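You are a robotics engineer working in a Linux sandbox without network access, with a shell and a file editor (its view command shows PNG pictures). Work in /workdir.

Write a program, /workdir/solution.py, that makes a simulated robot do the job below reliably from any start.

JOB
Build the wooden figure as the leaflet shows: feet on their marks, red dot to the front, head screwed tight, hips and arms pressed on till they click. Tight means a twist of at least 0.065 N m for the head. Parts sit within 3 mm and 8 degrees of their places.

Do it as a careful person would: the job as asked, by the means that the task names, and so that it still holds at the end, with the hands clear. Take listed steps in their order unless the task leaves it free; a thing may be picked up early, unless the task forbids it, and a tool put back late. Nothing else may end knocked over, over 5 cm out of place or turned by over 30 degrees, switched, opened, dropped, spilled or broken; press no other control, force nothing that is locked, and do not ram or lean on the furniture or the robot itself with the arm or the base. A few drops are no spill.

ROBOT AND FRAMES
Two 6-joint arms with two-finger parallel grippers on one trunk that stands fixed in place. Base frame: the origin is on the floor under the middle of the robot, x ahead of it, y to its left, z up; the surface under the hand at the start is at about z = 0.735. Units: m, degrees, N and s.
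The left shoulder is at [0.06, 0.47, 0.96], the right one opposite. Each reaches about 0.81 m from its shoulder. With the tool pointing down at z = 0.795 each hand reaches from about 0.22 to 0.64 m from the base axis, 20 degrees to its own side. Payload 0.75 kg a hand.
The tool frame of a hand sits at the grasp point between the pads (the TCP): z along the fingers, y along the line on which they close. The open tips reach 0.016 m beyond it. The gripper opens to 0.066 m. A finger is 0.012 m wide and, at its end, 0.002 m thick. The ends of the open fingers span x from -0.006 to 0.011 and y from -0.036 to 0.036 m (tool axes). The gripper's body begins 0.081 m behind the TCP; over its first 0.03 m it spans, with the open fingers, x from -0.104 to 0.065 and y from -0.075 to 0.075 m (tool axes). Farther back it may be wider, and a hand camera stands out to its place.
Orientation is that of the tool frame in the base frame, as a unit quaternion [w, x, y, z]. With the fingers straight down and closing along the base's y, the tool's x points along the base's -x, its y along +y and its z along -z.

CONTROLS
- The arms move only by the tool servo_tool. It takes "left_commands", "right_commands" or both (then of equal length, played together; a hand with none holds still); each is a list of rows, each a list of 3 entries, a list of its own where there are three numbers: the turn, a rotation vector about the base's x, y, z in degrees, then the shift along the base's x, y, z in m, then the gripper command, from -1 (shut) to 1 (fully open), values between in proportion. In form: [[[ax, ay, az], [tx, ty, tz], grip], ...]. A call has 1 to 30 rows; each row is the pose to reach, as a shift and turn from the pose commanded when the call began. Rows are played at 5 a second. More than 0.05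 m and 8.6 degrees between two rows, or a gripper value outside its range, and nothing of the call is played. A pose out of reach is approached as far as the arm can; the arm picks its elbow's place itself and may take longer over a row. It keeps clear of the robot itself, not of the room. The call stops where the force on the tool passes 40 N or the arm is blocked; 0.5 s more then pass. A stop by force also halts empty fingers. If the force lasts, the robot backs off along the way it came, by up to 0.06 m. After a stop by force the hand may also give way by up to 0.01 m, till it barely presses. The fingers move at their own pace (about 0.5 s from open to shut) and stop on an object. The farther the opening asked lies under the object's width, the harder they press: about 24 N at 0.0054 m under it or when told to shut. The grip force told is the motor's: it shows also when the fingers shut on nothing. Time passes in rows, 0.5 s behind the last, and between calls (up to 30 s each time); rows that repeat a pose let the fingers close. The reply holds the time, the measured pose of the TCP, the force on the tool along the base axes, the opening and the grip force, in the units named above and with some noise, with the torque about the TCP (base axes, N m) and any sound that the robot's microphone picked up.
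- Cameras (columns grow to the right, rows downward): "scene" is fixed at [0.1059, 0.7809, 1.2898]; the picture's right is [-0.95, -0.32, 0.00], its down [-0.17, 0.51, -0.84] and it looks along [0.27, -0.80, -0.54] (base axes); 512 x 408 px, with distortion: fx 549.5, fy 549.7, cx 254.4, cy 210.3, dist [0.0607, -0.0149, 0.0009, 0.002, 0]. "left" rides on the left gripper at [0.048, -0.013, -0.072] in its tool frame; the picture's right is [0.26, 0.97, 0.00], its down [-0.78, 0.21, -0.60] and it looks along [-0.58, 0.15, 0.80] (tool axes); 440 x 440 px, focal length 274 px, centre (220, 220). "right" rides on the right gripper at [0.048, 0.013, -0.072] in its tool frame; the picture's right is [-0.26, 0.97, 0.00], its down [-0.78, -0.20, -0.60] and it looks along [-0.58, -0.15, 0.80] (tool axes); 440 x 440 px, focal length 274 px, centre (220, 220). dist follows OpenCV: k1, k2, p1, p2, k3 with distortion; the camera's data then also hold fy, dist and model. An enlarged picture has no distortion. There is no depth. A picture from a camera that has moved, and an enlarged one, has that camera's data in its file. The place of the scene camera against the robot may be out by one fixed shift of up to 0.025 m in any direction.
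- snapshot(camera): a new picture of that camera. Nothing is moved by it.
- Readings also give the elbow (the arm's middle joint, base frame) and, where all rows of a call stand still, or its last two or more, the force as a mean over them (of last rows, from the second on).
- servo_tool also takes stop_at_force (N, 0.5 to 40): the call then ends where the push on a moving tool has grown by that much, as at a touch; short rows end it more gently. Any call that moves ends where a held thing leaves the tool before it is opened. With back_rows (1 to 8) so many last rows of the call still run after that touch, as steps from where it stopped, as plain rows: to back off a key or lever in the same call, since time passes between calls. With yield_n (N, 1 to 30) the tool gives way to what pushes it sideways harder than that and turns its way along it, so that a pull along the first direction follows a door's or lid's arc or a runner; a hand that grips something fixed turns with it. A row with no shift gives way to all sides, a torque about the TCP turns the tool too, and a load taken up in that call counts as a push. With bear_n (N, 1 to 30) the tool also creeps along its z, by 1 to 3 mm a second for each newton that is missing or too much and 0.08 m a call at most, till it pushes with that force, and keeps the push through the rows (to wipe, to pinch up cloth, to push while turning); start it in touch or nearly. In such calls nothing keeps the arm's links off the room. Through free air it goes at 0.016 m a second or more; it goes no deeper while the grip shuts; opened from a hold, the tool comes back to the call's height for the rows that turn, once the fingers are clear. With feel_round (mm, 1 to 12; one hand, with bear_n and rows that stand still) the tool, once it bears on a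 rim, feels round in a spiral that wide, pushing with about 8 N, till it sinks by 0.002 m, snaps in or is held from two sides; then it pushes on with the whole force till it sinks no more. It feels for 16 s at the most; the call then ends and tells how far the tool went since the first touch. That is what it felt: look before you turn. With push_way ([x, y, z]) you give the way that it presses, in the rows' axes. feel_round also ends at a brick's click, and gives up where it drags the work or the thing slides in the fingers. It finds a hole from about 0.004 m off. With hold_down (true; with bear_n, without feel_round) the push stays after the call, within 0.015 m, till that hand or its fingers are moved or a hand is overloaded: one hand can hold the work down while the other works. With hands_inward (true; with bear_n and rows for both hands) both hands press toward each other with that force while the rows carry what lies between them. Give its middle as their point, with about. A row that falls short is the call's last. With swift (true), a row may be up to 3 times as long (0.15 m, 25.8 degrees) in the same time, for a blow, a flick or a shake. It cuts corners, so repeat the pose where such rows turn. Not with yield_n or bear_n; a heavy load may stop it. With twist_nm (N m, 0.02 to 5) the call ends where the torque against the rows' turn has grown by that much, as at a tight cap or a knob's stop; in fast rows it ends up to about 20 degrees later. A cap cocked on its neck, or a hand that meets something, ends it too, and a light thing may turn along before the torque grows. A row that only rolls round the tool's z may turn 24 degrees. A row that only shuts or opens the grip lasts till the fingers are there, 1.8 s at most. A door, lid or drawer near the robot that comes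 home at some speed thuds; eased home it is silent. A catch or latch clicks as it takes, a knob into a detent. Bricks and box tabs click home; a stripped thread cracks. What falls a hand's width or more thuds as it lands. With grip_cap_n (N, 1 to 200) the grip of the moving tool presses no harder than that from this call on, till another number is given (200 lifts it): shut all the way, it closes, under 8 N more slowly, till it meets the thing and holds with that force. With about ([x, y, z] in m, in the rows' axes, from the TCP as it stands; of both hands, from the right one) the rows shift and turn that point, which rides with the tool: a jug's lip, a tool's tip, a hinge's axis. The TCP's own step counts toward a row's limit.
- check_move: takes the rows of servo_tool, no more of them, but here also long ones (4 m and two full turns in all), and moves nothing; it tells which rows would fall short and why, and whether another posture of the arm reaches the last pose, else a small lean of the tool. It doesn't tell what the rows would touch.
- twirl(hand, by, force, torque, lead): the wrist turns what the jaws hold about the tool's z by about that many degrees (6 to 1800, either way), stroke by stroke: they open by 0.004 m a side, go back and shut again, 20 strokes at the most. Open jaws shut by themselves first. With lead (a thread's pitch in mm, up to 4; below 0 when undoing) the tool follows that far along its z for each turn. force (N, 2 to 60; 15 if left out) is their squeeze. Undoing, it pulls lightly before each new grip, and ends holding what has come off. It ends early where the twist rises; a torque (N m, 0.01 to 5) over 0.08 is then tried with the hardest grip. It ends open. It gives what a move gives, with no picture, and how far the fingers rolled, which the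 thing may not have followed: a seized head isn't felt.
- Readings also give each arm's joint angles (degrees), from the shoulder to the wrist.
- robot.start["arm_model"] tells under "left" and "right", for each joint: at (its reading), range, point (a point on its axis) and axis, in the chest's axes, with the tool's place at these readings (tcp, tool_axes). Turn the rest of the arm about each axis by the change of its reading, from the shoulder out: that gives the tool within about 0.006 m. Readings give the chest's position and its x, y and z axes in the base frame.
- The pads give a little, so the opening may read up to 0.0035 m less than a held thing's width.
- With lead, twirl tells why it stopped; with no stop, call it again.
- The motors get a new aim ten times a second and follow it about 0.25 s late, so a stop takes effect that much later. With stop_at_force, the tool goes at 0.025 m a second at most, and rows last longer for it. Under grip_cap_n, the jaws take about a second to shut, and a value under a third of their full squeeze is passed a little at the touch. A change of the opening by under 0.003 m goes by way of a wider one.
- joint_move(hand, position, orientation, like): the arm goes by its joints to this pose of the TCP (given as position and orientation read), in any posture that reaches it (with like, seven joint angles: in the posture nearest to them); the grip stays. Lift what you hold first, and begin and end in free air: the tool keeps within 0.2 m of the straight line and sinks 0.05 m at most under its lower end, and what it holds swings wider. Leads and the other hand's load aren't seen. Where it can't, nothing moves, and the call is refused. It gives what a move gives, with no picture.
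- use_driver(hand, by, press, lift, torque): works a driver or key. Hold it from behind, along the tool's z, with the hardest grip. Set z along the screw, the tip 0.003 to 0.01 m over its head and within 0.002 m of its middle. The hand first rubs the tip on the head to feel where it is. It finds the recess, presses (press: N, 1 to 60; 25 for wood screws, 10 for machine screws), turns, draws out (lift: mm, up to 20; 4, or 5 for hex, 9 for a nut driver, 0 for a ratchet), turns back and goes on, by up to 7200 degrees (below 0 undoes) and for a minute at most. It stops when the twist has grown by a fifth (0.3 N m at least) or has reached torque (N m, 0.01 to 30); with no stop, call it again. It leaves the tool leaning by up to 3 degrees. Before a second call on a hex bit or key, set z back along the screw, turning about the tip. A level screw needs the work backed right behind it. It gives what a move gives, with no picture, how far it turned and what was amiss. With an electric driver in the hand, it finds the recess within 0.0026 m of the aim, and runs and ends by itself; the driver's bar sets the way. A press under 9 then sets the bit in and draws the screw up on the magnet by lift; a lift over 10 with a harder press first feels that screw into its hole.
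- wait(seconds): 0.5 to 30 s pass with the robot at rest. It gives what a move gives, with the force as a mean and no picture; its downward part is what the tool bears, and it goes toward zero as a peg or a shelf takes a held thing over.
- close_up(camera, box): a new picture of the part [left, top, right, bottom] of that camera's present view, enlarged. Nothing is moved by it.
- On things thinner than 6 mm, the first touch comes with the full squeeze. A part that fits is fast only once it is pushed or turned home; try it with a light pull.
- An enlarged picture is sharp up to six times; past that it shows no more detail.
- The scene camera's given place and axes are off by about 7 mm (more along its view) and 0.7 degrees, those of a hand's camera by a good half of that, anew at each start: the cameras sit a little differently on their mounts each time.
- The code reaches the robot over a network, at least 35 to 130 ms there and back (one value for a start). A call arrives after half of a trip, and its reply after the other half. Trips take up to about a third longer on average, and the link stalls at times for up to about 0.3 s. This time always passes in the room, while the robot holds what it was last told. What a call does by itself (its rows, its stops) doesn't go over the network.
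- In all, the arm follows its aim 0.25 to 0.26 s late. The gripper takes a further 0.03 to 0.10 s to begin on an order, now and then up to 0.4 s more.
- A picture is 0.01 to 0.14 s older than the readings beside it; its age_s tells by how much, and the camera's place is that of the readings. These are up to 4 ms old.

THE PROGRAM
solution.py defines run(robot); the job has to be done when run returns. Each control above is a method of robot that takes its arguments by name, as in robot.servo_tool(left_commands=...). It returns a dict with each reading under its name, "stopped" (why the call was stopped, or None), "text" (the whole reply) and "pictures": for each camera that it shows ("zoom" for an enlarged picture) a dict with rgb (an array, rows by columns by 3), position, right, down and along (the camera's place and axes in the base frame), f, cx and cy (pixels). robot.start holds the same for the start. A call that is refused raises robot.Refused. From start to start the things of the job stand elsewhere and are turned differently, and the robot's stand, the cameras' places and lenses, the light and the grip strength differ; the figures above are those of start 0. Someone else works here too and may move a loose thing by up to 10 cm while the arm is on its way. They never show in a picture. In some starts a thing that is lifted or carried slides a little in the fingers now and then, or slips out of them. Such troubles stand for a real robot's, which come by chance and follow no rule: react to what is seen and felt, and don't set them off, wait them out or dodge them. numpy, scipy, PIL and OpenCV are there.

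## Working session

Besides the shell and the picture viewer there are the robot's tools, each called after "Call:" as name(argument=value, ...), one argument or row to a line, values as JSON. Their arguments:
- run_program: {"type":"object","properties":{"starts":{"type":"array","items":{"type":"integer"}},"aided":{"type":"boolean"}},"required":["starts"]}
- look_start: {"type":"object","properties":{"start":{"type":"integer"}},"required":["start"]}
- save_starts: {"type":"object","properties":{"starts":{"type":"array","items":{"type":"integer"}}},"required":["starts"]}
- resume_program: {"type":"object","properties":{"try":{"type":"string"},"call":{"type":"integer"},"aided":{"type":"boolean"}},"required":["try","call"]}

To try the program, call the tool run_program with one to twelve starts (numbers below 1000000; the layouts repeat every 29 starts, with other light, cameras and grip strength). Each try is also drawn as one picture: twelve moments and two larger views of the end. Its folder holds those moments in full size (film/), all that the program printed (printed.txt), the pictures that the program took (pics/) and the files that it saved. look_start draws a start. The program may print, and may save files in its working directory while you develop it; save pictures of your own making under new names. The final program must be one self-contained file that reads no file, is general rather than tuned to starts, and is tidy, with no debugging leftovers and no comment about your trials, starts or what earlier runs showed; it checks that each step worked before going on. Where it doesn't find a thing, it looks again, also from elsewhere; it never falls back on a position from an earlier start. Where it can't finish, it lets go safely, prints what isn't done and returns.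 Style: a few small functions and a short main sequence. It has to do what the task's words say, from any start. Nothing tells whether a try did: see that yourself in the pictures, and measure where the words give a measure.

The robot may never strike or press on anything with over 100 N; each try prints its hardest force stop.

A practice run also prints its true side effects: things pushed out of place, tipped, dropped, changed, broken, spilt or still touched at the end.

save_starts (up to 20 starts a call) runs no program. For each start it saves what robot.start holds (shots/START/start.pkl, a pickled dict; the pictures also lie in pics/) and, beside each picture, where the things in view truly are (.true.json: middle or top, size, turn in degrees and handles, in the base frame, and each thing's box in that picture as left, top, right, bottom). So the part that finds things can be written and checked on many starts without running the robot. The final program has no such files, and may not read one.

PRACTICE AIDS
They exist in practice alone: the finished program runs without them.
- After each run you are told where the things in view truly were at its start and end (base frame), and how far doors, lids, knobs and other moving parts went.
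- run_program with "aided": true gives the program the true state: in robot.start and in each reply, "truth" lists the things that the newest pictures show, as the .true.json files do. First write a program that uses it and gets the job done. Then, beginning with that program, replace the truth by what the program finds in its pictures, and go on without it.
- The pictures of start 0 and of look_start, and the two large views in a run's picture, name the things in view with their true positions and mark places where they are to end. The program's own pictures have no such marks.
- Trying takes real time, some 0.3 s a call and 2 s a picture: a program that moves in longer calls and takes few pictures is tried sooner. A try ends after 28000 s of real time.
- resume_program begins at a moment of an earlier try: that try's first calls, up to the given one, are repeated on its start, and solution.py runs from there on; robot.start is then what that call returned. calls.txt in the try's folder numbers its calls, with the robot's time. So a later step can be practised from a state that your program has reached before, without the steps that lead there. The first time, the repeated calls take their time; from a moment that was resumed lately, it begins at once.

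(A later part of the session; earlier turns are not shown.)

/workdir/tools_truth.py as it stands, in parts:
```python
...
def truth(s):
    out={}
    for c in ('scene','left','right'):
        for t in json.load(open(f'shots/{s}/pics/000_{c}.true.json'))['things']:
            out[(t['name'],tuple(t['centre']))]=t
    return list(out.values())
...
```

```bash
cd /workdir; cat src/h_plan.py src/i_handle.py dev/common.py dev/a1.py
```

```text
# ---------------------------------------------------------------- choosing grasps and viewpoints

ALL_ROUND = np.arange(0, 360, 15)
FRONT_UP = spin(0, -np.pi / 2)

# Where the fingers meet a part (mm), the frame in which they point down at no lean, their azimuths
# in it, the width between them, how far their tips reach past that place, and a penalty for the grip.
Grip = namedtuple("Grip", "place frame azimuths width depths penalty")
GRIPS = {
    "shin": [Grip((0, 0, 45), np.eye(4), ALL_ROUND, 17.1, (9, 5), 0)],
    "thigh": [Grip((0, 0, 39), np.eye(4), ALL_ROUND, 21.3, (10, 6), 0)],
    "hips": [Grip((0, 0, 41), np.eye(4), (0, 90, 180, 270), 4.9, (8, 5), 0),
             Grip((0, 0, 9), np.eye(4), (0, 180), 30.4, (5,), 0.6)],
    "waist": [Grip((0, 0, 7.5), np.eye(4), ALL_ROUND, 24, (4.5,), 0)],
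    "chest": [Grip((0, 0, 31), np.eye(4), (0, 180), 29.2, (11,), 0),
              Grip((0, 0, 9), np.eye(4), (90, 270), 37.4, (5,), 0.8)],
    "neck": [Grip((0, 0, 6.3), np.eye(4), ALL_ROUND, 14, (3.5,), 0)],
    "head": [Grip((0, 0, 19.5), np.eye(4), ALL_ROUND, 25.7, (11, 6), 0)],
    "hanging arm": [Grip((16, 0, -26.5), spin(1, rad(72.3)) @ face, (0, 180), 12.4, (4,), 0)
                    for face in (FRONT_UP, inv(FRONT_UP))],
    "waving arm": [Grip((-15.5, 0, 1.3), spin(1, rad(4.6)) @ face, (0, 180), 13.8, (4,), 0)
                   for face in (FRONT_UP, inv(FRONT_UP))],
    "base": [Grip((0, 0, 14), np.eye(4), (90, 270), 29.6, (9,), 0)],
}
ROUND = ("thigh", "waist", "neck", "head")
SPARE, APPROACH = 0.013, 0.035

Grasp = namedtuple("Grasp", "tool width penalty")


@cache
def grasps_of(name):
    """Tool poses in a part's frame at which the gripper is clear of the part, with widths and penalties."""
    found, tree = [], cKDTree(skin_of(SHAPES[name]))
    for grip in GRIPS[name]:
        for azimuth, lean, depth in itertools.product(grip.azimuths, np.arange(-70, 91, 10), grip.depths):
            pad = shift(0 if name == "head" else -0.0033, 0, (depth - 16) / 1000)
            T = shift(*np.array(grip.place) / 1000) @ grip.frame @ tool_turn(azimuth, lean) @ pad
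            centres = apply(T, BALLS[:, :3] + np.outer(BALLS[:, 4], [0, grip.width / 2000 + 0.0015, 0]))
            if (tree.query(centres, distance_upper_bound=0.05)[0] > BALLS[:, 3]).all():
                found.append((T, grip.width / 1000, grip.penalty + 0.25 * (depth < grip.depths[0])))
    return Grasp(*map(np.array, zip(*found)))


def merit(hand, room, paths, openings):
    """How good each path of tool poses (n x k) is for reach and clearance; -inf where it will not do."""
    keys = np.c_[np.rint(paths[:, 0, :3].reshape(len(paths), -1) * 3000), np.rint(openings * 1e4)] + 0.0
    _, first, back = np.unique(keys, axis=0, return_index=True, return_inverse=True)
    q, reach = hand.solve(paths[first])
    reach, gaps, openings = reach.min(1), np.full(len(first), 0.03), openings[first]
    for k, opening in itertools.product(range(q.shape[1]), np.unique(openings)):
        alive = (reach > rad(2)) & (gaps > 0.0004) & (openings == opening)
        if alive.any():
            gaps[alive] = np.minimum(gaps[alive], room.clearance(hand, q[alive, k], opening, lift=0.004))
    score = np.minimum(reach / rad(18), 1) + 1.5 * np.sqrt(np.clip(gaps / 0.008, 0, 1))
    return np.where((reach > rad(2)) & (gaps > 0.0004), score, -np.inf)[back.ravel()]


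def lean_of(T):
    """The tool's lean in degrees, counted positive where the hand camera is on the lower side."""
    return deg(np.arccos(np.clip(-T[..., 2, 2], -1, 1))) * np.where(T[..., 2, 0] < 0.1, 1, -1)


Plan = namedtuple("Plan", "score hand grasp width goal")


def pick_merit(world, hand, thing, grasps):
    tools = thing.pose @ grasps.tool
    paths = np.stack([tools, backed(tools, 0.015), backed(tools, APPROACH), raised(tools, 0.03)], 1)
    return merit(hand, world.room(), paths, grasps.width + SPARE) - grasps.penalty - 0.4 * (lean_of(tools) / 45) ** 2


def place_merit(world, hand, thing, tools, widths, drop):
    """Merit of lowering a part by the drop to these tool poses, letting go and drawing back."""
    low = raised(tools, 0.001)
    paths = np.stack([low, backed(low, 0.02), backed(low, 0.045)] + [raised(tools, h) for h in (drop / 2, drop + 0.02)], 1)
    return merit(hand, world.room([thing]), paths, widths + 0.006)


def plans_for(world, hands, thing, goals, drop, upright=False):
    """Ways to take a part from where it is to one of the goal poses with one grasp, best first."""
    grasps, plans = grasps_of(thing.name), []
    for hand in hands:
        picks = pick_merit(world, hand, thing, grasps)
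        g, k = (a.ravel() for a in np.meshgrid(np.arange(len(goals)), np.flatnonzero(picks > -np.inf)))
        tools = goals[g] @ grasps.tool[k]
        fits = abs(lean_of(tools)) < (2 if upright else 120)
        g, k, tools = g[fits], k[fits], tools[fits]
        if len(k):
            score = picks[k] + place_merit(world, hand, thing, tools, grasps.width[k], drop)
            score -= 0.5 * np.minimum(abs(lean_of(tools) - 28) / 45, 1.5) ** 2
            plans += [Plan(score[n], hand, grasps.tool[k[n]], grasps.width[k[n]], goals[g[n]])
                      for n in np.argsort(-score)[:6] if score[n] > -np.inf]
    return sorted(plans, key=lambda plan: -plan.score)


def observer_post(world, hand, tools, point):
    """A pose from which the other hand sees the point from the side while this hand passes these poses."""
    observer = hand.other
    azimuth, lean, roll, distance, dip = grid(ALL_ROUND, (5, 20, 35, 50), (-35, 0, 35), (0.17, 0.22, 0.29), (4, 20))
    poses = observer.aimed(point, tool_turn(azimuth, lean, roll), distance, dip)
    q, reach = observer.solve(poses)
    sight = unit((poses @ observer.mount)[:, :3, 3] - point)
    own = unit(((tools[0] @ hand.mount)[:3, 3] - point) * [1, 1, 0])
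    score = (2 * np.minimum(abs(sight @ np.cross(own, UP)), 0.9) - 2.5 * abs(sight[:, 2] - 0.2) - 3 * distance
             + 0.4 * np.minimum(reach / rad(15), 1) - abs(roll) / 300 - 0.05 * abs(q - observer.q).max(1))
    worker = hand.solve(tools)[0]
    things = [thing.skin for thing in world.figure + world.loose if thing is not hand.held]
    room = Room([world.fixed, arm_skin(hand, worker, 0.04)] + things)
    blinds = Room([arm_skin(hand, worker[0], hand.opening, 0)] + things)
    order = np.argsort(-np.where(reach > rad(4), score, -99))[:(reach > rad(4)).sum()]
    for batch in np.array_split(order, len(order) // 60 + 1):
        rays = point + sight[batch, None] * np.linspace(0.03, 0.15, 21)[:, None]
        good = (room.clearance(observer, q[batch], observer.opening) > 0.014) & (blinds.distance(rays).min(1) > 0.006)
        if good.any():
            return poses[batch[good.argmax()]]
    raise Trouble("there is no place to watch from")


# ---------------------------------------------------------------- picking parts up and putting them on

# A part, what it goes onto, its place on that (mm), and how far it slides down from the tip that it meets.
Step = namedtuple("Step", "name support place slide")
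STEPS = [Step("shin", "base", (13, 0, 0), 123.5), Step("shin", "base", (-13, 0, 0), 123.5),
         Step("thigh", "base", (13, 0, 56), 67.5), Step("thigh", "base", (-13, 0, 56), 67.5),
         Step("hips", "base", (0, 0, 112), 11.5), Step("waist", "hips", (0, 0, 28), 75),
         Step("chest", "hips", (0, 0, 42), 61), Step("neck", "hips", (0, 0, 84), 19), Step("head", "hips", (0, 0, 95), 8),
         Step("hanging arm", "chest", (36, 0, 34), 9.6), Step("waving arm", "chest", (-36, 0, 34), 9.6)]
COARSE, FINE = [0.008, 0.006, 0.004, 0.003, 0.002], [0.003, 0.002, 0.0012, 0.0007, 0.0005]


def seat_of(world, step):
    return world.part(step.support).pose @ shift(*np.array(step.place) / 1000)


def tip_of(world, step):
    return apply(seat_of(world, step), UP * (step.slide - 8.6 * step.name.endswith("arm")) / 1000)


def turns_of(name):
    """Turns about its upright axis that leave a part as it is."""
    return spin(2, rad(ALL_ROUND if name in ROUND else [0, 180] if name == "hips" else [0]))


def share(support):
    """The share of an outline that was found in the pictures."""
    good, total = np.sum(support, 0)
    return good / max(total, 25)


def refind(world, hand, thing, reaches):
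    """Corrects the pose of a loose part from a close look; tells how much of its outline was found."""
    view = hand.look(thing.middle, 0.022 + norm(thing.skin - thing.middle, axis=1).max())
    around, centre = world.background([thing]), shift(*thing.middle)

    def moved(x):
        return nudge(centre, x) @ inv(centre) @ thing.pose

    result = fit([view], lambda x: [view.bodies([(thing.shape, moved(x))] + around)],
                 [0.006, 0.006, 0.06, 0.004, 0.004, 0.0007], reaches)
    thing.pose = moved(result.x)
    return share([result.support[0][0]])


def pick(world, plan, thing):
    hand = plan.hand
    hand.open_to(plan.width + SPARE)
    travel(world, hand, backed(thing.pose @ plan.grasp, APPROACH), 0.003)
    if refind(world, hand, thing, COARSE + FINE[2:]) < 0.45:
        raise Trouble(f"the {thing.name} is not where it was")
    hand.settle(backed(thing.pose @ plan.grasp, 0.018), 0.002, 2)
    refind(world, hand, thing, FINE)
    hand.line(backed(thing.pose @ plan.grasp, 0.002), 0.008)
    hand.settle(thing.pose @ plan.grasp, 0.001)
    hand.open_to(0)
    if not -0.0045 < hand.opening - plan.width < 0.002:
        hand.open_to(plan.width + SPARE)
        hand.line(backed(hand.tool, APPROACH))
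        raise Trouble(f"the fingers did not get hold of the {thing.name}")
    hand.held, hand.hold = thing, inv(hand.tool) @ thing.pose
    hand.hold[:3, 3] = np.where([0, 1, 0], inv(plan.grasp)[:3, 3], hand.hold[:3, 3])
    hand.line(raised(hand.tool, 0.03), 0.008)


def let_go(hand, width):
    hand.held.pose = hand.tool @ hand.hold
    hand.held = None
    hand.open_to(width + 0.007)
    hand.line(backed(hand.tool, 0.045))


class Fitting:
    """Puts the part in one hand onto the figure, while the other hand's camera watches from the side."""

    def __init__(self, world, plan, step):
        self.world, self.hand, self.step, self.width = world, plan.hand, step, plan.width
        self.thing, self.support = plan.hand.held, world.part(step.support)
        self.turn = inv(seat_of(world, step)) @ plan.goal
        self.slide, self.bias = step.slide / 1000, np.zeros(6)

    def tool_at(self, height):
        """The tool pose that holds the part in line, at a height above its seat."""
        return seat_of(self.world, self.step) @ shift(0, 0, height) @ self.turn @ inv(self.hand.hold)

    def miss(self):
        """Where the part is, as a turn and shift from its seat in the seat's axes."""
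        return gap(self.turn, inv(seat_of(self.world, self.step)) @ self.hand.tool @ self.hand.hold)

    def measure(self, point, radius, reaches, own=0.0):
        """Fits the figure and the held part to pictures from both hands; own lets the support move by itself."""
        world, hand = self.world, self.hand
        views = [h.look(point, radius) for h in (hand, hand.other)]
        part, pivot = hand.tool @ hand.hold, shift(*point)
        around = [(BACKGROUND[thing.name], thing.pose) for thing in world.loose if thing is not self.thing]

        def poses(x):
            whole = nudge(pivot, x[:6]) @ inv(pivot)
            alone = nudge(pivot, x[6:12]) @ inv(pivot)
            return [whole @ (alone if thing is self.support else np.eye(4)) @ thing.pose for thing in world.figure]

        def scene(x):
            things = [(self.thing.shape, nudge(part, x[12:18]))] + list(zip([t.shape for t in world.figure], poses(x)))
            return [views[0].bodies(things + around), views[1].bodies(things + around, nudge(views[1].camera, x[18:]))]

        spread = np.r_[0.004, 0.004, 0.02, [0.003] * 2, 0.002, np.r_[0.01, 0.01, 0.05, [0.001] * 3] * own + 1e-6,
                       [0.05] * 3, [0.002] * 3, [0.004] * 3, [0.002] * 3]
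        result = fit(views, scene, spread, reaches, np.r_[np.zeros(18), self.bias])
        self.debug(views, scene(result.x), result)
        for thing, pose in zip(world.figure, poses(result.x)):
            thing.pose = pose
        hand.hold, self.bias = inv(hand.tool) @ nudge(part, result.x[12:18]), result.x[18:]
        if self.thing.name in ROUND:
            self.turn = spin(2, heading((inv(seat_of(world, self.step)) @ hand.tool @ hand.hold)[:, 0]))
        return share([s[0] for s in result.support]), share([b for s in result.support for b in s[1:1 + len(world.figure)]])

    def debug(self, *a):
        pass

    def close_look(self, reaches=FINE):
        bottom = apply(self.hand.tool @ self.hand.hold, np.zeros(3))
        return self.measure(bottom + 0.008 * UP, 0.05 if self.thing.name not in ("neck", "waist") else 0.035, reaches,
                            own=self.support.name != "base")

    def approach(self):
        """Brings the part over the tip and the other hand to its post, and lines the part up."""
        world, hand = self.world, self.hand
        hover, seated = self.tool_at(self.slide + 0.016), self.tool_at(0)
        passes = np.array([hover, self.tool_at(self.slide / 2), seated, backed(seated, 0.045)])
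        post = observer_post(world, hand, passes, tip_of(world, self.step))
        travel(world, hand, hover, 0.003)
        travel(world, hand.other, post, 0.01)
        centre = (tip_of(world, self.step) + world.base.pose[:3, 3]) / 2
        part, figure = self.measure(centre + 0.01 * UP, 0.07 + 0.7 * (centre[2] - DISC), COARSE)
        if part < 0.3 or figure < 0.3:
            raise Trouble("the figure or the held part is not where it should be")
        self.close_look()
        hand.settle(self.tool_at(self.slide + 0.006), 0.0015, 2)

    def engage(self):
        """Lowers the part till the tip is inside it."""
        hand = self.hand
        for attempt in range(6):
            self.close_look()
            hand.settle(self.tool_at(self.slide + 0.003), 0.0008, 3)
            hand.line(self.tool_at(self.slide - 0.007), 0.003, touching=True)
            if self.miss()[5] < self.slide - 0.0035:
                return
            hand.line(raised(hand.tool, 0.007))
        raise Trouble(f"the {self.thing.name} does not go on")

    def lower(self, height):
        """Slides the part down to a height above its seat, in stages that keep it in line."""
        now = self.miss()[5]
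        for stage in np.linspace(now, height, int((now - height) / 0.03) + 2)[1:]:
            self.hand.line(self.tool_at(stage), 0.006, touching=True)


def put_on(world, hands, step):
    for thing in [thing for thing in world.loose if thing.name == step.name]:
        plans = plans_for(world, hands, thing, seat_of(world, step) @ turns_of(step.name), step.slide / 1000, step.name == "head")
        if plans:
            break
    else:
        raise Trouble("no plan")
    travel_home(world, plans[0].hand.other)
    pick(world, plans[0], thing)
    fitting = Fitting(world, plans[0], step)
    fitting.approach()
    return fitting
# ======== DEV ========
import pickle,time,traceback,os,sys
np.set_printoptions(precision=2,suppress=True,linewidth=200)
MM=np.array([57.2958]*3+[1000]*3)
class D: n=0;calls=0;rig=None;truth={};log=None;tag='';views=[];save_fits=True
def dbg(*a):
    if D.log is None: D.log=open('log.txt','a',buffering=1)
    print(f"[{D.calls} {D.rig.readings.get('time_s',0) if D.rig else 0:.0f}s cpu{time.process_time():.0f}]",*a,file=D.log)
_call=Rig.call
def call(self,control,**k):
    D.rig=self;r=_call(self,control,**k);D.calls+=1
    for t in r.get('truth') or []: D.truth[(t['name'],)+((tuple(np.round(t['centre'],2)),) if t['name'] in('thigh','shin with foot') else ())]=t
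    extra=[l for l in r['text'].split('\n') if l and not l.startswith(('time_s','left_','right_','chest ','left joints allow','right joints allow','truth')) ]
    if control in('snapshot','close_up'): extra=[l for l in extra if 'click' in l or 'sound' in l or 'thud' in l]
    if extra or r['stopped']: dbg('   ',control,{a:b for a,b in k.items() if 'commands' not in a},r['stopped'],' | '.join(extra)[:600])
    return r
Rig.call=call
def overlay(view,bodies):
    im=view.rgb.copy()
    for r in visible_edges(view,bodies,6):
        u=view.project(apply(bodies[int(r[0])][1],r[2:5]));cv2.circle(im,tuple(np.rint(u*8).astype(int)),7,[(0,255,0),(255,0,255),(255,0,0),(0,255,255),(255,0,0)][int(r[1])],-1,cv2.LINE_AA,3)
    return im[::-1,::-1].copy()
def shot(name,ims):
    os.makedirs('dbg',exist_ok=True);D.n+=1
    cv2.imwrite(f'dbg/{D.calls:04d}_{D.n:03d}_{name}.jpg',np.hstack(ims)[...,::-1],[1,88])
def checkpoint(name,rig,world,**extra):
    robot,readings=rig.robot,rig.readings;rig.robot=None;rig.readings={k:v for k,v in readings.items() if k not in('pictures','arm_model')}
    st=dict(hands=[{k:v for k,v in h.__dict__.items() if k not in('rig','held')} for h in rig.hands],held=[None if h.held is None else (world.figure+world.loose).index(h.held) for h in rig.hands],
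            things=[{k:v for k,v in t.__dict__.items() if k!='shape'} for t in world.figure+world.loose],nbuilt=len(world.built),world={k:v for k,v in world.__dict__.items() if k not in('base','built','loose')},readings=rig.readings,calls=D.calls,extra=extra)
    rig.robot,rig.readings=robot,readings
    pickle.dump(st,open(f'ck_{D.calls:04d}.pkl','wb'));dbg('CHECKPOINT',name,D.calls)
def restore(robot,path):
    st=pickle.load(open(path,'rb'));rig=Rig(robot);world=World();rig.readings={**st['readings'],**rig.readings};D.calls=st['calls'];D.rig=rig
    things=[]
    for d in st['things']: t=Thing(d['name'],d['pose']);t.__dict__.update(d);things.append(t)
    world.__dict__.update(st['world']);world.base,world.built,world.loose=things[0],things[1:1+st['nbuilt']],things[1+st['nbuilt']:]
    for h,d,k in zip(rig.hands,st['hands'],st['held']): h.__dict__.update(d);h.held=None if k is None else things[k]
    return rig,world,st['extra']
NAMES={'shin with foot':'shin','thigh':'thigh','waist ball':'waist','chest piece':'chest','neck':'neck','hips with spine':'hips','head':'head','hanging arm':'hanging arm','waving arm':'waving arm'}
def truth_world(world,truth):
    world.loose=[];fixed=[]
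    for t in truth:
        n=NAMES.get(t['name']);c=t['centre'];R=spin(2,rad(t.get('yaw',0)+180))
        if n and n.endswith('arm'):
            mid=(11.9,-43.6) if n[0]=='h' else (-34.9,20.4)
            world.loose.append(Thing(n,shift(c[0],c[1],.7425)@R@spin(0,np.pi/2)@shift(-mid[0]/1e3,0,-mid[1]/1e3)))
        elif n:
            h={'shin':56,'thigh':56,'waist':14,'chest':42,'neck':11,'hips':103,'head':34}[n]/2000
            world.loose.append(Thing(n,shift(*c)@R@spin(0,rad(t['tilt']))@shift(0,-.009*(n=='shin'),-h)))
        elif 'board' in t['name']:
            s=t['size'];fixed.append(apply(shift(c[0],c[1],TABLE)@R,Lump(box((-s[0]*500,s[0]*500),(-s[1]*500,s[1]*500),(0,12))).skin))
        elif t['name']=='leaflet':
            u,v=np.mgrid[-.21:.21:.008,-1:1:.02];fixed.append(apply(shift(c[0],c[1],TABLE)@R,np.c_[u.ravel(),v.ravel()*.0965,(1-abs(v.ravel()))*.265]))
        elif 'shirt' in t['name']:
            u,v=np.mgrid[-.12:.12:.008,-.11:.11:.008];fixed.append(np.c_[c[0]+u.ravel(),c[1]+v.ravel(),0*u.ravel()+.8])
    world.fixed=np.vstack(fixed)
def fdebug(self,views,scene,r):
    shot(self.thing.name.split()[0],[overlay(v,b) for v,b in zip(views,scene)]);n=len(self.world.figure)
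    dbg('  fit fig',r.x[:6]*MM,'sup',r.x[6:12]*MM,'part',r.x[12:18]*MM,'obs',r.x[18:]*MM,[(s[0].astype(int).tolist(),s[1:n+1].sum(0).astype(int).tolist()) for s in r.support])
Fitting.debug=fdebug
def wrap_log(owner,name,fmt):
    f=getattr(owner,name) if owner else globals()[name]
    def g(*a,**k):
        r=f(*a,**k);s=fmt(r,*a,**k)
        if s: dbg(name,s)
        return r
    if owner: setattr(owner,name,g)
    else: globals()[name]=g
wrap_log(Fitting,'measure',lambda r,s,*a,**k:f'{np.round(r,2)} miss {s.miss()*MM}')
wrap_log(Fitting,'engage',lambda r,s:f'miss {s.miss()*MM}')
wrap_log(Fitting,'lower',lambda r,s,h:f'{h} miss {s.miss()*MM} F {s.hand.read("contact_force")}')
wrap_log(None,'plans_for',lambda r,w,h,t,*a,**k:f'{t.name} '+(f'{r[0].hand.side} score {r[0].score:.2f} lean {lean_of(t.pose@r[0].grasp):.0f}->{lean_of(r[0].goal@r[0].grasp):.0f}' if r else 'none'))
wrap_log(None,'pick',lambda r,w,p,t:f'{t.name} width {p.hand.opening*1e3:.1f}/{p.width*1e3:.1f} hold err {gap(inv(p.grasp),p.hand.hold)*MM}')
_refind=refind
def refind(world,hand,thing,reaches):
    p=thing.pose.copy();look=hand.look;V=[];hand.look=lambda *a:V.append(look(*a)) or V[-1]
    try: r=_refind(world,hand,thing,reaches)
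    finally: del hand.look
    shot('find',[overlay(V[0],V[0].bodies([(thing.shape,thing.pose)]+world.background([thing])))]);dbg('refind',thing.name,round(r,2),gap(p,thing.pose)*MM);return r
def finish(f):
    world=f.world;let_go(f.hand,f.width);f.thing.pose=seat_of(world,f.step)@f.turn;world.loose.remove(f.thing);world.built.append(f.thing)
    B=world.base.pose;world.move_figure(shift(*B[:2,3],DISC)@spin(2,heading(B[:,0])))
def run(robot):
    rig=Rig(robot);world=World();D.rig=rig
    try:
        calibrate(world,rig.hands);truth_world(world,D.truth.values())
        for k,step in enumerate(STEPS[:8]):
            checkpoint(f'step{k}',rig,world)
            f=put_on(world,rig.hands,step);f.engage();f.lower(0.003);f.close_look();f.lower(-0.004)
            if step.name=='hips':
                for d in (.012,.02,.03,.045):
                    if rig.clicks: break
                    f.hand.line(f.tool_at(-d),.005,touching=True);dbg('press',d,f.miss()*MM,f.hand.read('contact_force'),rig.clicks)
                f.hand.line(f.hand.tool)
            f.close_look();finish(f)
        checkpoint('step8',rig,world)
    except Exception: dbg(traceback.format_exc());print('EXC')
```

View /workdir/start0/pics/000_scene.png

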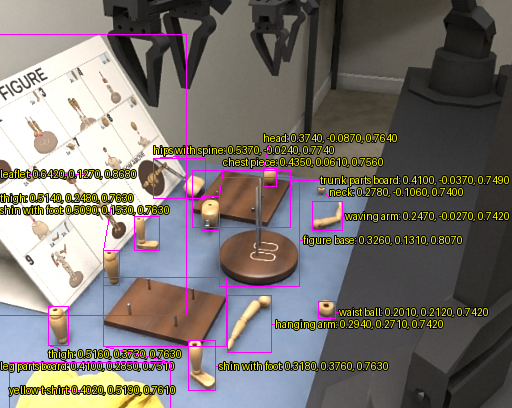

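```bash
cd /workdir; python3 build.py a1; cat build.py; cat tools_truth.py; python3 - <<'E'
from tools_truth import truth
for s in (7,20,22,23,14):
    print(s)
    for t in truth(s): print('  ',t['name'],t['centre'],t.get('yaw'),t.get('tilt'))
E
```

```text
1355 lines
import glob,sys
src=''.join(open(f).read() for f in sorted(glob.glob('/workdir/src/*.py')))
if len(sys.argv)>1: src+='\n\n'+open('/workdir/dev/common.py').read()+'\n\n'+open(f'/workdir/dev/{sys.argv[1]}.py').read()
open('/workdir/solution.py','w').write(src);compile(src,'solution.py','exec');print(len(src.splitlines()),'lines')
import json,glob,pickle,numpy as np
def truth(s):
    out={}
    for c in ('scene','left','right'):
        for t in json.load(open(f'shots/{s}/pics/000_{c}.true.json'))['things']:
            out[(t['name'],tuple(t['centre']))]=t
    return list(out.values())
if __name__=='__main__':
  for s in range(29):
    d=pickle.load(open(f'shots/{s}/start.pkl','rb'))
    print('==',s,'scene',d['pictures']['scene']['position'], 'L',d['left_position'],'R',d['right_position'])
    for t in sorted(truth(s),key=lambda t:t['name']):
        print('   %-18s'%t['name'],t['centre'],'yaw',t.get('yaw'),'tilt',t.get('tilt'),t.get('foot_top_z'))
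7
   figure base [0.413, 0.067, 0.807] -88.0 0
   shin with foot [0.447, 0.272, 0.775] -54.0 0
   thigh [0.253, 0.106, 0.763] -35.0 0
   shin with foot [0.516, 0.195, 0.763] 84.0 0
   thigh [0.322, 0.318, 0.763] 147.0 0
   waist ball [0.492, -0.177, 0.742] -46.0 0
   chest piece [0.269, 0.039, 0.756] 40.0 0
   neck [0.47, -0.098, 0.752] -173.0 0
   hips with spine [0.319, -0.173, 0.786] -16.0 0
   head [0.43, -0.141, 0.764] -119.0 0
   hanging arm [0.286, 0.198, 0.742] -169.0 90
   waving arm [0.311, -0.078, 0.742] -135.0 89
   trunk parts board [0.474, -0.091, 0.749] -86.0 0
   leg parts board [0.455, 0.252, 0.751] -89.0 0
   yellow t-shirt [0.452, 0.469, 0.761] None None
   leaflet [0.683, 0.075, 0.868] -91.0 0
20
   figure base [0.384, 0.08, 0.807] -87.0 0
   shin with foot [0.355, 0.328, 0.763] 34.0 0
   thigh [0.463, 0.304, 0.763] -118.0 0
   shin with foot [0.545, 0.299, 0.763] -140.0 0
   thigh [0.548, 0.18, 0.763] 36.0 0
   waist ball [0.48, 0.137, 0.742] -104.0 0
   chest piece [0.52, 0.072, 0.756] -18.0 0
   neck [0.503, -0.195, 0.74] 107.0 0
   hips with spine [0.451, -0.186, 0.786] -126.0 0
   head [0.441, -0.101, 0.764] 133.0 0
   hanging arm [0.319, 0.236, 0.742] 180.0 90
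   waving arm [0.303, -0.077, 0.742] -145.0 89
   leg parts board [0.46, 0.235, 0.751] -90.0 0
   yellow t-shirt [0.452, 0.469, 0.761] None None
   trunk parts board [0.482, -0.085, 0.749] -84.0 0
   leaflet [0.685, 0.036, 0.868] -92.0 0
22
   figure base [0.373, 0.081, 0.807] -85.0 0
   shin with foot [0.27, 0.079, 0.763] 164.0 0
   thigh [0.492, 0.148, 0.763] -83.0 0
   shin with foot [0.504, 0.052, 0.763] -119.0 0
   thigh [0.493, 0.307, 0.763] -45.0 0
   waist ball [0.479, -0.18, 0.742] 9.0 0
   chest piece [0.516, -0.127, 0.768] 168.0 0
   neck [0.528, 0.111, 0.74] 67.0 0
   hips with spine [0.347, -0.186, 0.786] -18.0 0
   head [0.424, -0.137, 0.764] -90.0 0
   hanging arm [0.316, 0.245, 0.742] -166.0 90
   waving arm [0.308, -0.102, 0.742] -149.0 89
   leg parts board [0.46, 0.235, 0.751] -90.0 0
   trunk parts board [0.46, -0.087, 0.749] -90.0 0
   leaflet [0.69, 0.066, 0.868] -90.0 0
   yellow t-shirt [0.452, 0.469, 0.761] None None
23
   figure base [0.38, -0.018, 0.807] -88.0 0
   shin with foot [0.254, -0.13, 0.763] -22.0 0
   thigh [0.416, 0.2, 0.763] -64.0 0
   shin with foot [0.54, -0.078, 0.763] 37.0 0
   thigh [0.285, 0.009, 0.763] 62.0 0
   waist ball [0.474, -0.087, 0.742] -92.0 0
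   chest piece [0.504, -0.25, 0.768] 80.0 0
   neck [0.26, 0.093, 0.74] 174.0 0
   hips with spine [0.547, 0.045, 0.786] 15.0 0
   head [0.443, -0.264, 0.764] 102.0 0
   hanging arm [0.34, 0.142, 0.742] 167.0 90
   waving arm [0.334, -0.192, 0.742] -115.0 89
   trunk parts board [0.466, -0.2, 0.749] -91.0 0
   leg parts board [0.46, 0.135, 0.751] -90.0 0
14
   figure base [0.399, 0.029, 0.807] -100.0 0
   shin with foot [0.544, 0.072, 0.763] 128.0 0
   thigh [0.475, 0.265, 0.763] -33.0 0
   shin with foot [0.552, 0.163, 0.763] -100.0 0
   thigh [0.259, -0.029, 0.763] 156.0 0
   waist ball [0.27, 0.06, 0.742] 45.0 0
   chest piece [0.355, -0.226, 0.756] 141.0 0
   neck [0.432, -0.24, 0.74] -46.0 0
   hips with spine [0.526, -0.202, 0.798] 116.0 0
   head [0.444, -0.139, 0.764] -45.0 0
   hanging arm [0.322, 0.211, 0.742] -142.0 90
   waving arm [0.309, -0.115, 0.742] -110.0 89
   leg parts board [0.46, 0.185, 0.751] -90.0 0
   trunk parts board [0.46, -0.137, 0.749] -90.0 0
   yellow t-shirt [0.452, 0.419, 0.761] None None
   leaflet [0.691, -0.008, 0.868] -88.0 0
```

Call:
run_program(
  starts=[7,20],
  aided=true,
)

```text
start 7: the program ran to its end; ended at 559 s after 405 calls; force stops 0; side effects: none; picture: runs/012_start7/film.png
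truly, at the start (base frame, m): figure base middle [0.413, 0.067, 0.807], turned -88.0 degrees; shin with foot middle [0.447, 0.272, 0.775], turned -54.0 degrees; thigh middle [0.253, 0.106, 0.763], turned -35.0 degrees; shin with foot middle [0.516, 0.195, 0.763], turned 84.0 degrees; thigh middle [0.322, 0.318, 0.763], turned 147.0 degrees; waist ball middle [0.492, -0.177, 0.742], turned -46.0 degrees; chest piece middle [0.269, 0.039, 0.756], turned 40.0 degrees; neck middle [0.47, -0.098, 0.752], turned -173.0 degrees; hips with spine middle [0.319, -0.173, 0.786], turned -16.0 degrees; head middle [0.43, -0.141, 0.764], turned -119.0 degrees; hanging arm middle [0.286, 0.198, 0.742], turned -169.0 degrees; waving arm middle [0.311, -0.078, 0.742], turned -135.0 degrees; trunk parts board middle [0.474, -0.091, 0.749], turned -86.0 degrees; leg parts board middle [0.455, 0.252, 0.751], turned -89.0 degrees; yellow t-shirt middle [0.452, 0.469, 0.761], its own corners (two of the hem, then the upper outer ends) [[0.47, 0.461, 0.736], [0.436, 0.519, 0.736], [0.414, 0.556, 0.74], [0.519, 0.396, 0.736]], the middle of its top edge [0.452, 0.584, 0.736], 24% lying open; leaflet middle [0.683, 0.075, 0.868], turned -91.0 degrees
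truly, at the end (base frame, m): figure base middle [0.412, 0.068, 0.807], turned -89.0 degrees; shin with foot middle [0.403, 0.08, 0.783], turned -89.0 degrees; thigh middle [0.411, 0.081, 0.839], turned -30.0 degrees; shin with foot middle [0.403, 0.054, 0.783], turned -88.0 degrees; thigh middle [0.412, 0.055, 0.839], turned -43.0 degrees; waist ball middle [0.411, 0.068, 0.902], turned -45.0 degrees; chest piece middle [0.412, 0.068, 0.93], turned 89.0 degrees; neck middle [0.412, 0.068, 0.957], turned 164.0 degrees; hips with spine middle [0.412, 0.068, 0.919], turned 89.0 degrees; head middle [0.431, -0.141, 0.764], turned -119.0 degrees; hanging arm middle [0.286, 0.198, 0.742], turned -169.0 degrees; waving arm middle [0.311, -0.078, 0.742], turned -135.0 degrees; leg parts board middle [0.455, 0.252, 0.751], turned -89.0 degrees; trunk parts board middle [0.474, -0.091, 0.749], turned -86.0 degrees; leaflet middle [0.683, 0.075, 0.868], turned -91.0 degrees; yellow t-shirt middle [0.452, 0.469, 0.761], its own corners (two of the hem, then the upper outer ends) [[0.47, 0.461, 0.736], [0.436, 0.519, 0.736], [0.414, 0.556, 0.74], [0.519, 0.396, 0.736]], the middle of its top edge [0.452, 0.584, 0.736], 24% lying open

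start 20: the program ran to its end; ended at 541 s after 415 calls; force stops 0; side effects: none; picture: runs/012_start20/film.png
truly, at the start (base frame, m): figure base middle [0.384, 0.08, 0.807], turned -87.0 degrees; shin with foot middle [0.355, 0.328, 0.763], turned 34.0 degrees; thigh middle [0.463, 0.304, 0.763], turned -118.0 degrees; shin with foot middle [0.545, 0.299, 0.763], turned -140.0 degrees; thigh middle [0.548, 0.18, 0.763], turned 36.0 degrees; waist ball middle [0.48, 0.137, 0.742], turned -104.0 degrees; chest piece middle [0.52, 0.072, 0.756], turned -18.0 degrees; neck middle [0.503, -0.195, 0.74], turned 107.0 degrees; hips with spine middle [0.451, -0.186, 0.786], turned -126.0 degrees; head middle [0.441, -0.101, 0.764], turned 133.0 degrees; hanging arm middle [0.319, 0.236, 0.742], turned 180.0 degrees; waving arm middle [0.303, -0.077, 0.742], turned -145.0 degrees; leg parts board middle [0.46, 0.235, 0.751], turned -90.0 degrees; yellow t-shirt middle [0.452, 0.469, 0.761], its own corners (two of the hem, then the upper outer ends) [[0.47, 0.461, 0.736], [0.436, 0.519, 0.736], [0.414, 0.556, 0.74], [0.519, 0.396, 0.736]], the middle of its top edge [0.452, 0.584, 0.736], 24% lying open; trunk parts board middle [0.482, -0.085, 0.749], turned -84.0 degrees; leaflet middle [0.685, 0.036, 0.868], turned -92.0 degrees
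truly, at the end (base frame, m): figure base middle [0.383, 0.081, 0.807], turned -87.0 degrees; shin with foot middle [0.373, 0.094, 0.783], turned -88.0 degrees; thigh middle [0.382, 0.094, 0.839], turned 125.0 degrees; shin with foot middle [0.374, 0.067, 0.783], turned -87.0 degrees; thigh middle [0.383, 0.067, 0.839], turned -44.0 degrees; waist ball middle [0.383, 0.08, 0.902], turned -72.0 degrees; chest piece middle [0.383, 0.081, 0.93], turned -85.0 degrees; neck middle [0.383, 0.081, 0.957], turned 149.0 degrees; hips with spine middle [0.383, 0.081, 0.919], turned -85.0 degrees; head middle [0.441, -0.101, 0.764], turned 133.0 degrees; hanging arm middle [0.319, 0.236, 0.742], turned 180.0 degrees; waving arm middle [0.303, -0.077, 0.742], turned -145.0 degrees; leg parts board middle [0.46, 0.235, 0.751], turned -90.0 degrees; leaflet middle [0.685, 0.036, 0.868], turned -92.0 degrees; trunk parts board middle [0.482, -0.085, 0.749], turned -84.0 degrees; yellow t-shirt middle [0.452, 0.469, 0.761], its own corners (two of the hem, then the upper outer ends) [[0.47, 0.461, 0.736], [0.436, 0.519, 0.736], [0.414, 0.556, 0.74], [0.519, 0.396, 0.736]], the middle of its top edge [0.452, 0.584, 0.736], 24% lying open
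```

```bash
cd /workdir; grep -v "  fit fig" runs/012_start7/log.txt | cut -c1-220 | head -150
```

```text
[38 66s cpu9] CHECKPOINT step0 38
[38 66s cpu11] plans_for shin left score 4.70 lean 30->30
[45 83s cpu11] refind shin 0.75 [-0.04 -0.06  1.74  4.45 -1.54  0.09]
[48 86s cpu11] refind shin 0.72 [-0.   -0.06  0.89  0.27 -0.29 -0.06]
[52 92s cpu11] pick shin width 15.2/17.1 hold err [ 0.07  0.11  0.08  0.94  0.   -0.43]
[62 107s cpu11] measure [0.74 0.78] miss [ -0.43   2.43   1.36   1.68  -1.62 140.42]
[64 107s cpu11] measure [0.7  0.85] miss [ -0.92   2.17   0.92   2.    -1.99 140.72]
[67 109s cpu12] measure [0.67 0.91] miss [  0.05   0.17  -0.35   0.3    0.19 130.18]
[71 114s cpu12] engage miss [ -0.19   0.11  -0.28   0.62  -0.02 118.32]
[75 122s cpu12] lower 0.003 miss [-0.07 -0.08 -0.21  0.66 -0.22  4.8 ] F [1.5, -0.9, 2.4]
[77 122s cpu12] measure [0.67 0.75] miss [ 0.05 -0.03  0.92  0.51  0.07  4.29]
[78 123s cpu12] lower -0.004 miss [-0.2   0.39  0.12 -0.86 -0.2  -0.39] F [-1.1, 1.7, 3.6]
[80 123s cpu12] measure [0.66 0.72] miss [-0.04 -0.06  0.71 -0.37 -0.28 -0.27]
[82 127s cpu12] CHECKPOINT step1 82
[82 127s cpu13] plans_for shin left score 4.19 lean 0->0
[90 148s cpu13] refind shin 0.79 [ 0.02  0.01  2.19  4.92 -2.43  0.06]
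[93 151s cpu13] refind shin 0.74 [-0.02  0.04  0.63 -0.56  0.11  0.12]
[100 159s cpu13] pick shin width 15.3/17.1 hold err [ 0.17  0.01  0.1   0.71  0.   -1.28]
[101 165s cpu14]     servo_tool {} None left hand out of reach, approached as far as the arm can: row 22 (row 22: the arm is stretched; short by 0.006 m and 3.0 degrees)
[109 178s cpu14] measure [0.71 0.73] miss [ -0.99   0.42   4.22  -0.96  -0.74 143.74]
[111 178s cpu14] measure [0.67 0.8 ] miss [ -0.53   0.19   4.18  -1.11  -0.91 142.69]
[114 180s cpu14] measure [0.71 0.83] miss [  0.35  -0.15   0.28   0.39   1.01 129.35]
[118 185s cpu14] engage miss [ -0.03   0.12   0.29   0.07   1.07 115.09]
[122 193s cpu14] lower 0.003 miss [-0.15  0.49  0.42 -0.1   0.98  6.28] F [2.1, -2.7, 2.7]
[124 193s cpu15] measure [0.76 0.62] miss [-0.32  0.62  3.33 -0.27 -0.7   7.44]
[125 194s cpu15] lower -0.004 miss [-0.44  0.79  0.47 -0.67 -0.71  1.95] F [0.7, -0.8, 3.1]
[127 194s cpu15] measure [0.7 0.6] miss [-0.38  0.26  0.76 -0.32 -0.56  1.82]
[129 198s cpu15] CHECKPOINT step2 129
[129 198s cpu17] plans_for thigh left score 4.81 lean 20->20
[136 215s cpu17] refind thigh 0.92 [ 0.06 -0.11 -0.4   3.78  0.71  0.41]
[138 216s cpu17] refind thigh 0.97 [ 0.   -0.06 -0.12  0.27  0.03 -0.06]
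[142 222s cpu17] pick thigh width 20.2/21.3 hold err [ 0.25 -0.1   0.02 -0.12  0.   -0.14]
[152 238s cpu17] measure [0.74 0.69] miss [ 0.53 -0.77 -0.    1.78 -0.24 83.8 ]
[154 238s cpu18] measure [0.81 0.72] miss [ 0.81  0.08  0.    1.23 -0.14 83.16]
[157 240s cpu18] measure [0.85 0.73] miss [ 0.06 -0.07 -0.   -0.21  0.64 71.83]
[164 246s cpu18] measure [0.85 0.74] miss [-0.83  0.39  0.   -0.28 -1.55 75.03]
[168 251s cpu18] engage miss [ 0.18 -0.29  0.04  0.66  0.22 58.17]
[170 254s cpu18] lower 0.003 miss [ 0.26 -0.17 -0.18  0.15 -0.07  1.92] F [0.6, 0.1, 3.6]
[172 254s cpu18] measure [0.7  0.76] miss [ 0.87 -0.18  0.    0.25  0.09  2.74]
[173 256s cpu18] lower -0.004 miss [ 0.4   0.07  0.21  0.34 -0.66 -0.38] F [3.5, -1.2, 9.5]
[175 256s cpu18] measure [0.76 0.72] miss [ 0.49 -0.12  0.    0.44 -0.17 -0.01]
[177 260s cpu18] CHECKPOINT step3 177
[177 260s cpu20] plans_for thigh left score 4.81 lean 20->20
[184 281s cpu20] refind thigh 0.84 [-0.1   0.03 -0.13  5.13 -0.87  0.07]
[187 283s cpu20] refind thigh 0.86 [-0.06  0.02  0.02  0.12 -0.13 -0.05]
[191 289s cpu20] pick thigh width 20.2/21.3 hold err [ 0.08  0.04  0.34  0.93  0.   -1.09]
[201 310s cpu20] measure [0.76 0.65] miss [ 0.26 -0.37 -0.   -0.32  0.59 85.81]
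[203 310s cpu20] measure [0.75 0.75] miss [-0.08  0.17 -0.   -0.68  0.12 85.55]
[207 313s cpu20] measure [0.72 0.72] miss [ 0.08  0.23 -0.   -0.31  0.49 73.13]
[214 319s cpu21] measure [0.72 0.75] miss [ 0.22 -0.13  0.    0.16 -0.99 69.98]
[217 323s cpu21] engage miss [-0.04  0.21  0.3   0.41  0.01 62.63]
[219 327s cpu21] lower 0.003 miss [-0.49  0.35  0.46  0.25 -0.21  6.72] F [1.3, -1.2, 3.0]
[221 327s cpu21] measure [0.47 0.56] miss [ 0.32 -0.46 -0.   -0.07  1.    6.43]
[222 328s cpu21] lower -0.004 miss [-0.32  0.31  0.28 -0.88  0.06 -0.29] F [1.5, -1.2, 4.3]
[224 328s cpu21] measure [0.38 0.57] miss [-0.12  0.1   0.   -0.3   0.21  0.07]
[226 332s cpu21] CHECKPOINT step4 226
[226 332s cpu21] plans_for hips right score 4.38 lean 30->30
[231 343s cpu21] refind hips 0.63 [ 0.02 -0.01  0.5   1.57 -0.67  0.11]
[233 345s cpu21] refind hips 0.68 [-0.07  0.02  0.5  -0.17 -0.11  0.11]
[239 352s cpu21] pick hips width 3.9/4.9 hold err [-0.05 -0.   -0.04 -0.36  0.   -0.36]
[245 366s cpu22] measure [0.75 0.66] miss [-0.21  0.42  0.56 -0.17 -0.79 28.93]
[247 366s cpu22] measure [0.71 0.67] miss [-0.09  0.59  1.09  0.01 -0.45 29.13]
[250 368s cpu22] measure [0.66 0.62] miss [-0.04 -0.05  0.32 -0.37 -0.74 17.43]
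[257 374s cpu22] measure [0.66 0.57] miss [-0.05 -0.06  0.2  -0.05  0.12 19.18]
[264 380s cpu22] measure [0.65 0.61] miss [-0.43 -0.49  0.25  1.65 -0.94 16.05]
[268 385s cpu22] engage miss [ 0.1   0.02 -0.46 -0.39  0.12  6.32]
[269 386s cpu22] lower 0.003 miss [ 0.06  0.02 -0.31 -0.4   0.19  4.62] F [2.9, 4.3, 3.4]
[271 386s cpu22] measure [0.78 0.54] miss [ 0.01  0.17 -0.03 -0.7   0.58  4.11]
[272 387s cpu22]     servo_tool {} None heard: snap
[272 387s cpu22] lower -0.004 miss [ 0.06 -0.16 -0.28  0.08  0.3   1.53] F [1.9, 1.1, 7.5]
[273 389s cpu22] press 0.012 [-0.11 -1.03 -0.33  3.36  0.11  1.68] [1.7, 1.0, 13.7] 0
[274 391s cpu22] press 0.02 [-0.4  -2.2  -0.6   6.61 -0.23  2.07] [1.3, 0.6, 17.4] 0
[275 393s cpu22] press 0.03 [-0.75 -3.04 -0.62  9.56 -0.59  2.45] [-2.3, -2.1, 21.3] 0
[276 396s cpu22] press 0.045 [-1.2  -4.13 -0.59 14.1  -1.16 -1.63] [-5.9, -7.6, 25.1] 0
[279 397s cpu23] measure [0.27 0.32] miss [-1.38 -5.06 -0.66  8.1  -0.28 -0.51]
[281 401s cpu23] CHECKPOINT step5 281
[281 401s cpu23] plans_for waist right score 3.95 lean 40->40
[287 414s cpu23] refind waist 0.85 [-0.01 -0.01  0.08  2.07 -2.85  0.01]
[289 415s cpu23] refind waist 0.75 [-0.02 -0.    0.05 -0.39  0.3   0.12]
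[293 421s cpu23] pick waist width 22.0/24.0 hold err [-0.02  0.19  0.01  0.5   0.   -0.27]
[301 434s cpu23] measure [0.8  0.62] miss [ 0.37 -0.23  0.   -3.9  -0.21 93.46]
[303 434s cpu23] measure [0.84 0.92] miss [ 0.67 -0.03  0.   -4.69 -0.5  92.84]
[307 437s cpu23] measure [0.73 0.75] miss [-0.08  0.13 -0.    0.35 -0.35 82.59]
[311 442s cpu23] engage miss [ 0.23  0.03  0.12 -0.39  0.5  68.68]
[314 448s cpu23] lower 0.003 miss [ 0.15  0.48 -0.04 -0.1  -0.11  6.52] F [0.0, 1.2, 3.2]
[316 448s cpu23] measure [0.62 0.7 ] miss [-0.27  1.35 -0.01  0.04 -0.08  6.44]
[317 449s cpu23] lower -0.004 miss [-0.05  0.48  0.1   0.02 -0.55  0.65] F [-6.1, -7.8, 2.4]
[319 449s cpu24] measure [0.7  0.79] miss [-0.28  0.55 -0.   -0.14 -0.55  0.57]
[321 453s cpu24] CHECKPOINT step6 321
[321 453s cpu24] plans_for chest left score 4.74 lean 10->10
[327 467s cpu24] refind chest 0.67 [-0.02 -0.01 -0.19  3.3   0.42  0.02]
[330 470s cpu24] refind chest 0.63 [-0.01 -0.02 -0.37  0.1  -0.08 -0.08]
[337 479s cpu24] pick chest width 27.0/29.2 hold err [-0.54 -0.29  0.1  -1.36  0.   -1.8 ]
[345 493s cpu24] measure [0.55 0.7 ] miss [ 0.39  1.2   0.45 -0.25  0.64 78.46]
[347 493s cpu24] measure [0.58 0.77] miss [ 0.08 -0.18  0.24 -0.17  0.25 78.77]
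[350 494s cpu24] measure [0.52 0.74] miss [ 0.7   0.19  0.34 -1.11 -0.58 67.55]
[354 500s cpu24] engage miss [-0.03 -0.01  0.2   0.51  0.76 53.29]
[356 503s cpu24] lower 0.003 miss [ 0.03 -0.22  0.3  -0.17 -0.42  4.97] F [1.7, -1.0, 2.9]
[358 503s cpu25] measure [0.41 0.7 ] miss [-0.22  0.13 -0.4   0.04 -0.15  5.47]
[359 505s cpu25] lower -0.004 miss [ 0.06 -0.21 -0.06  0.31  0.2  -4.39] F [5.8, -5.4, 7.7]
[361 505s cpu25] measure [0.28 0.67] miss [ 0.01  1.58 -0.8  -0.92 -0.56 -0.64]
[363 508s cpu25] CHECKPOINT step7 363
[363 508s cpu25] plans_for neck right score 3.02 lean 30->30
[368 520s cpu25] refind neck 1.0 [-0.   -0.   -0.13  2.5  -1.36  0.17]
[371 522s cpu25] refind neck 0.92 [-0.    0.01 -0.1   0.41  0.09 -0.  ]
[375 528s cpu25] pick neck width 12.7/14.0 hold err [-0.28 -0.02  0.12  0.64  0.   -0.42]
[381 539s cpu25] measure [0.72 0.59] miss [-0.44 -0.24  0.   -1.33 -0.67 35.99]
[383 539s cpu25] measure [0.83 0.71] miss [-0.7  -0.37  0.   -1.26 -1.13 36.47]
[386 541s cpu25] measure [0.83 0.58] miss [-0.19 -1.03 -0.   -0.1  -0.18 25.11]
[393 547s cpu26] measure [0.83 0.56] miss [ 0.48 -0.65 -0.   -0.   -0.15 24.33]
[397 552s cpu26] engage miss [ 0.16 -0.12 -0.15  1.8  -0.06  9.25]
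[398 553s cpu26] lower 0.003 miss [ 0.29 -0.05 -0.12  1.5  -0.08  2.86] F [2.8, 3.5, 0.4]
[400 553s cpu26] measure [0.74 0.43] miss [ 0.33 -0.23 -0.    0.63 -0.09  2.74]
[401 555s cpu26] lower -0.004 miss [ 0.52  0.41 -0.01 -0.05 -0.2   0.57] F [6.2, 9.9, 7.7]
[403 555s cpu26] measure [0.87 0.5 ] miss [ 0.69  0.11  0.    0.58 -0.23  0.96]
[405 559s cpu26] CHECKPOINT step8 405
```

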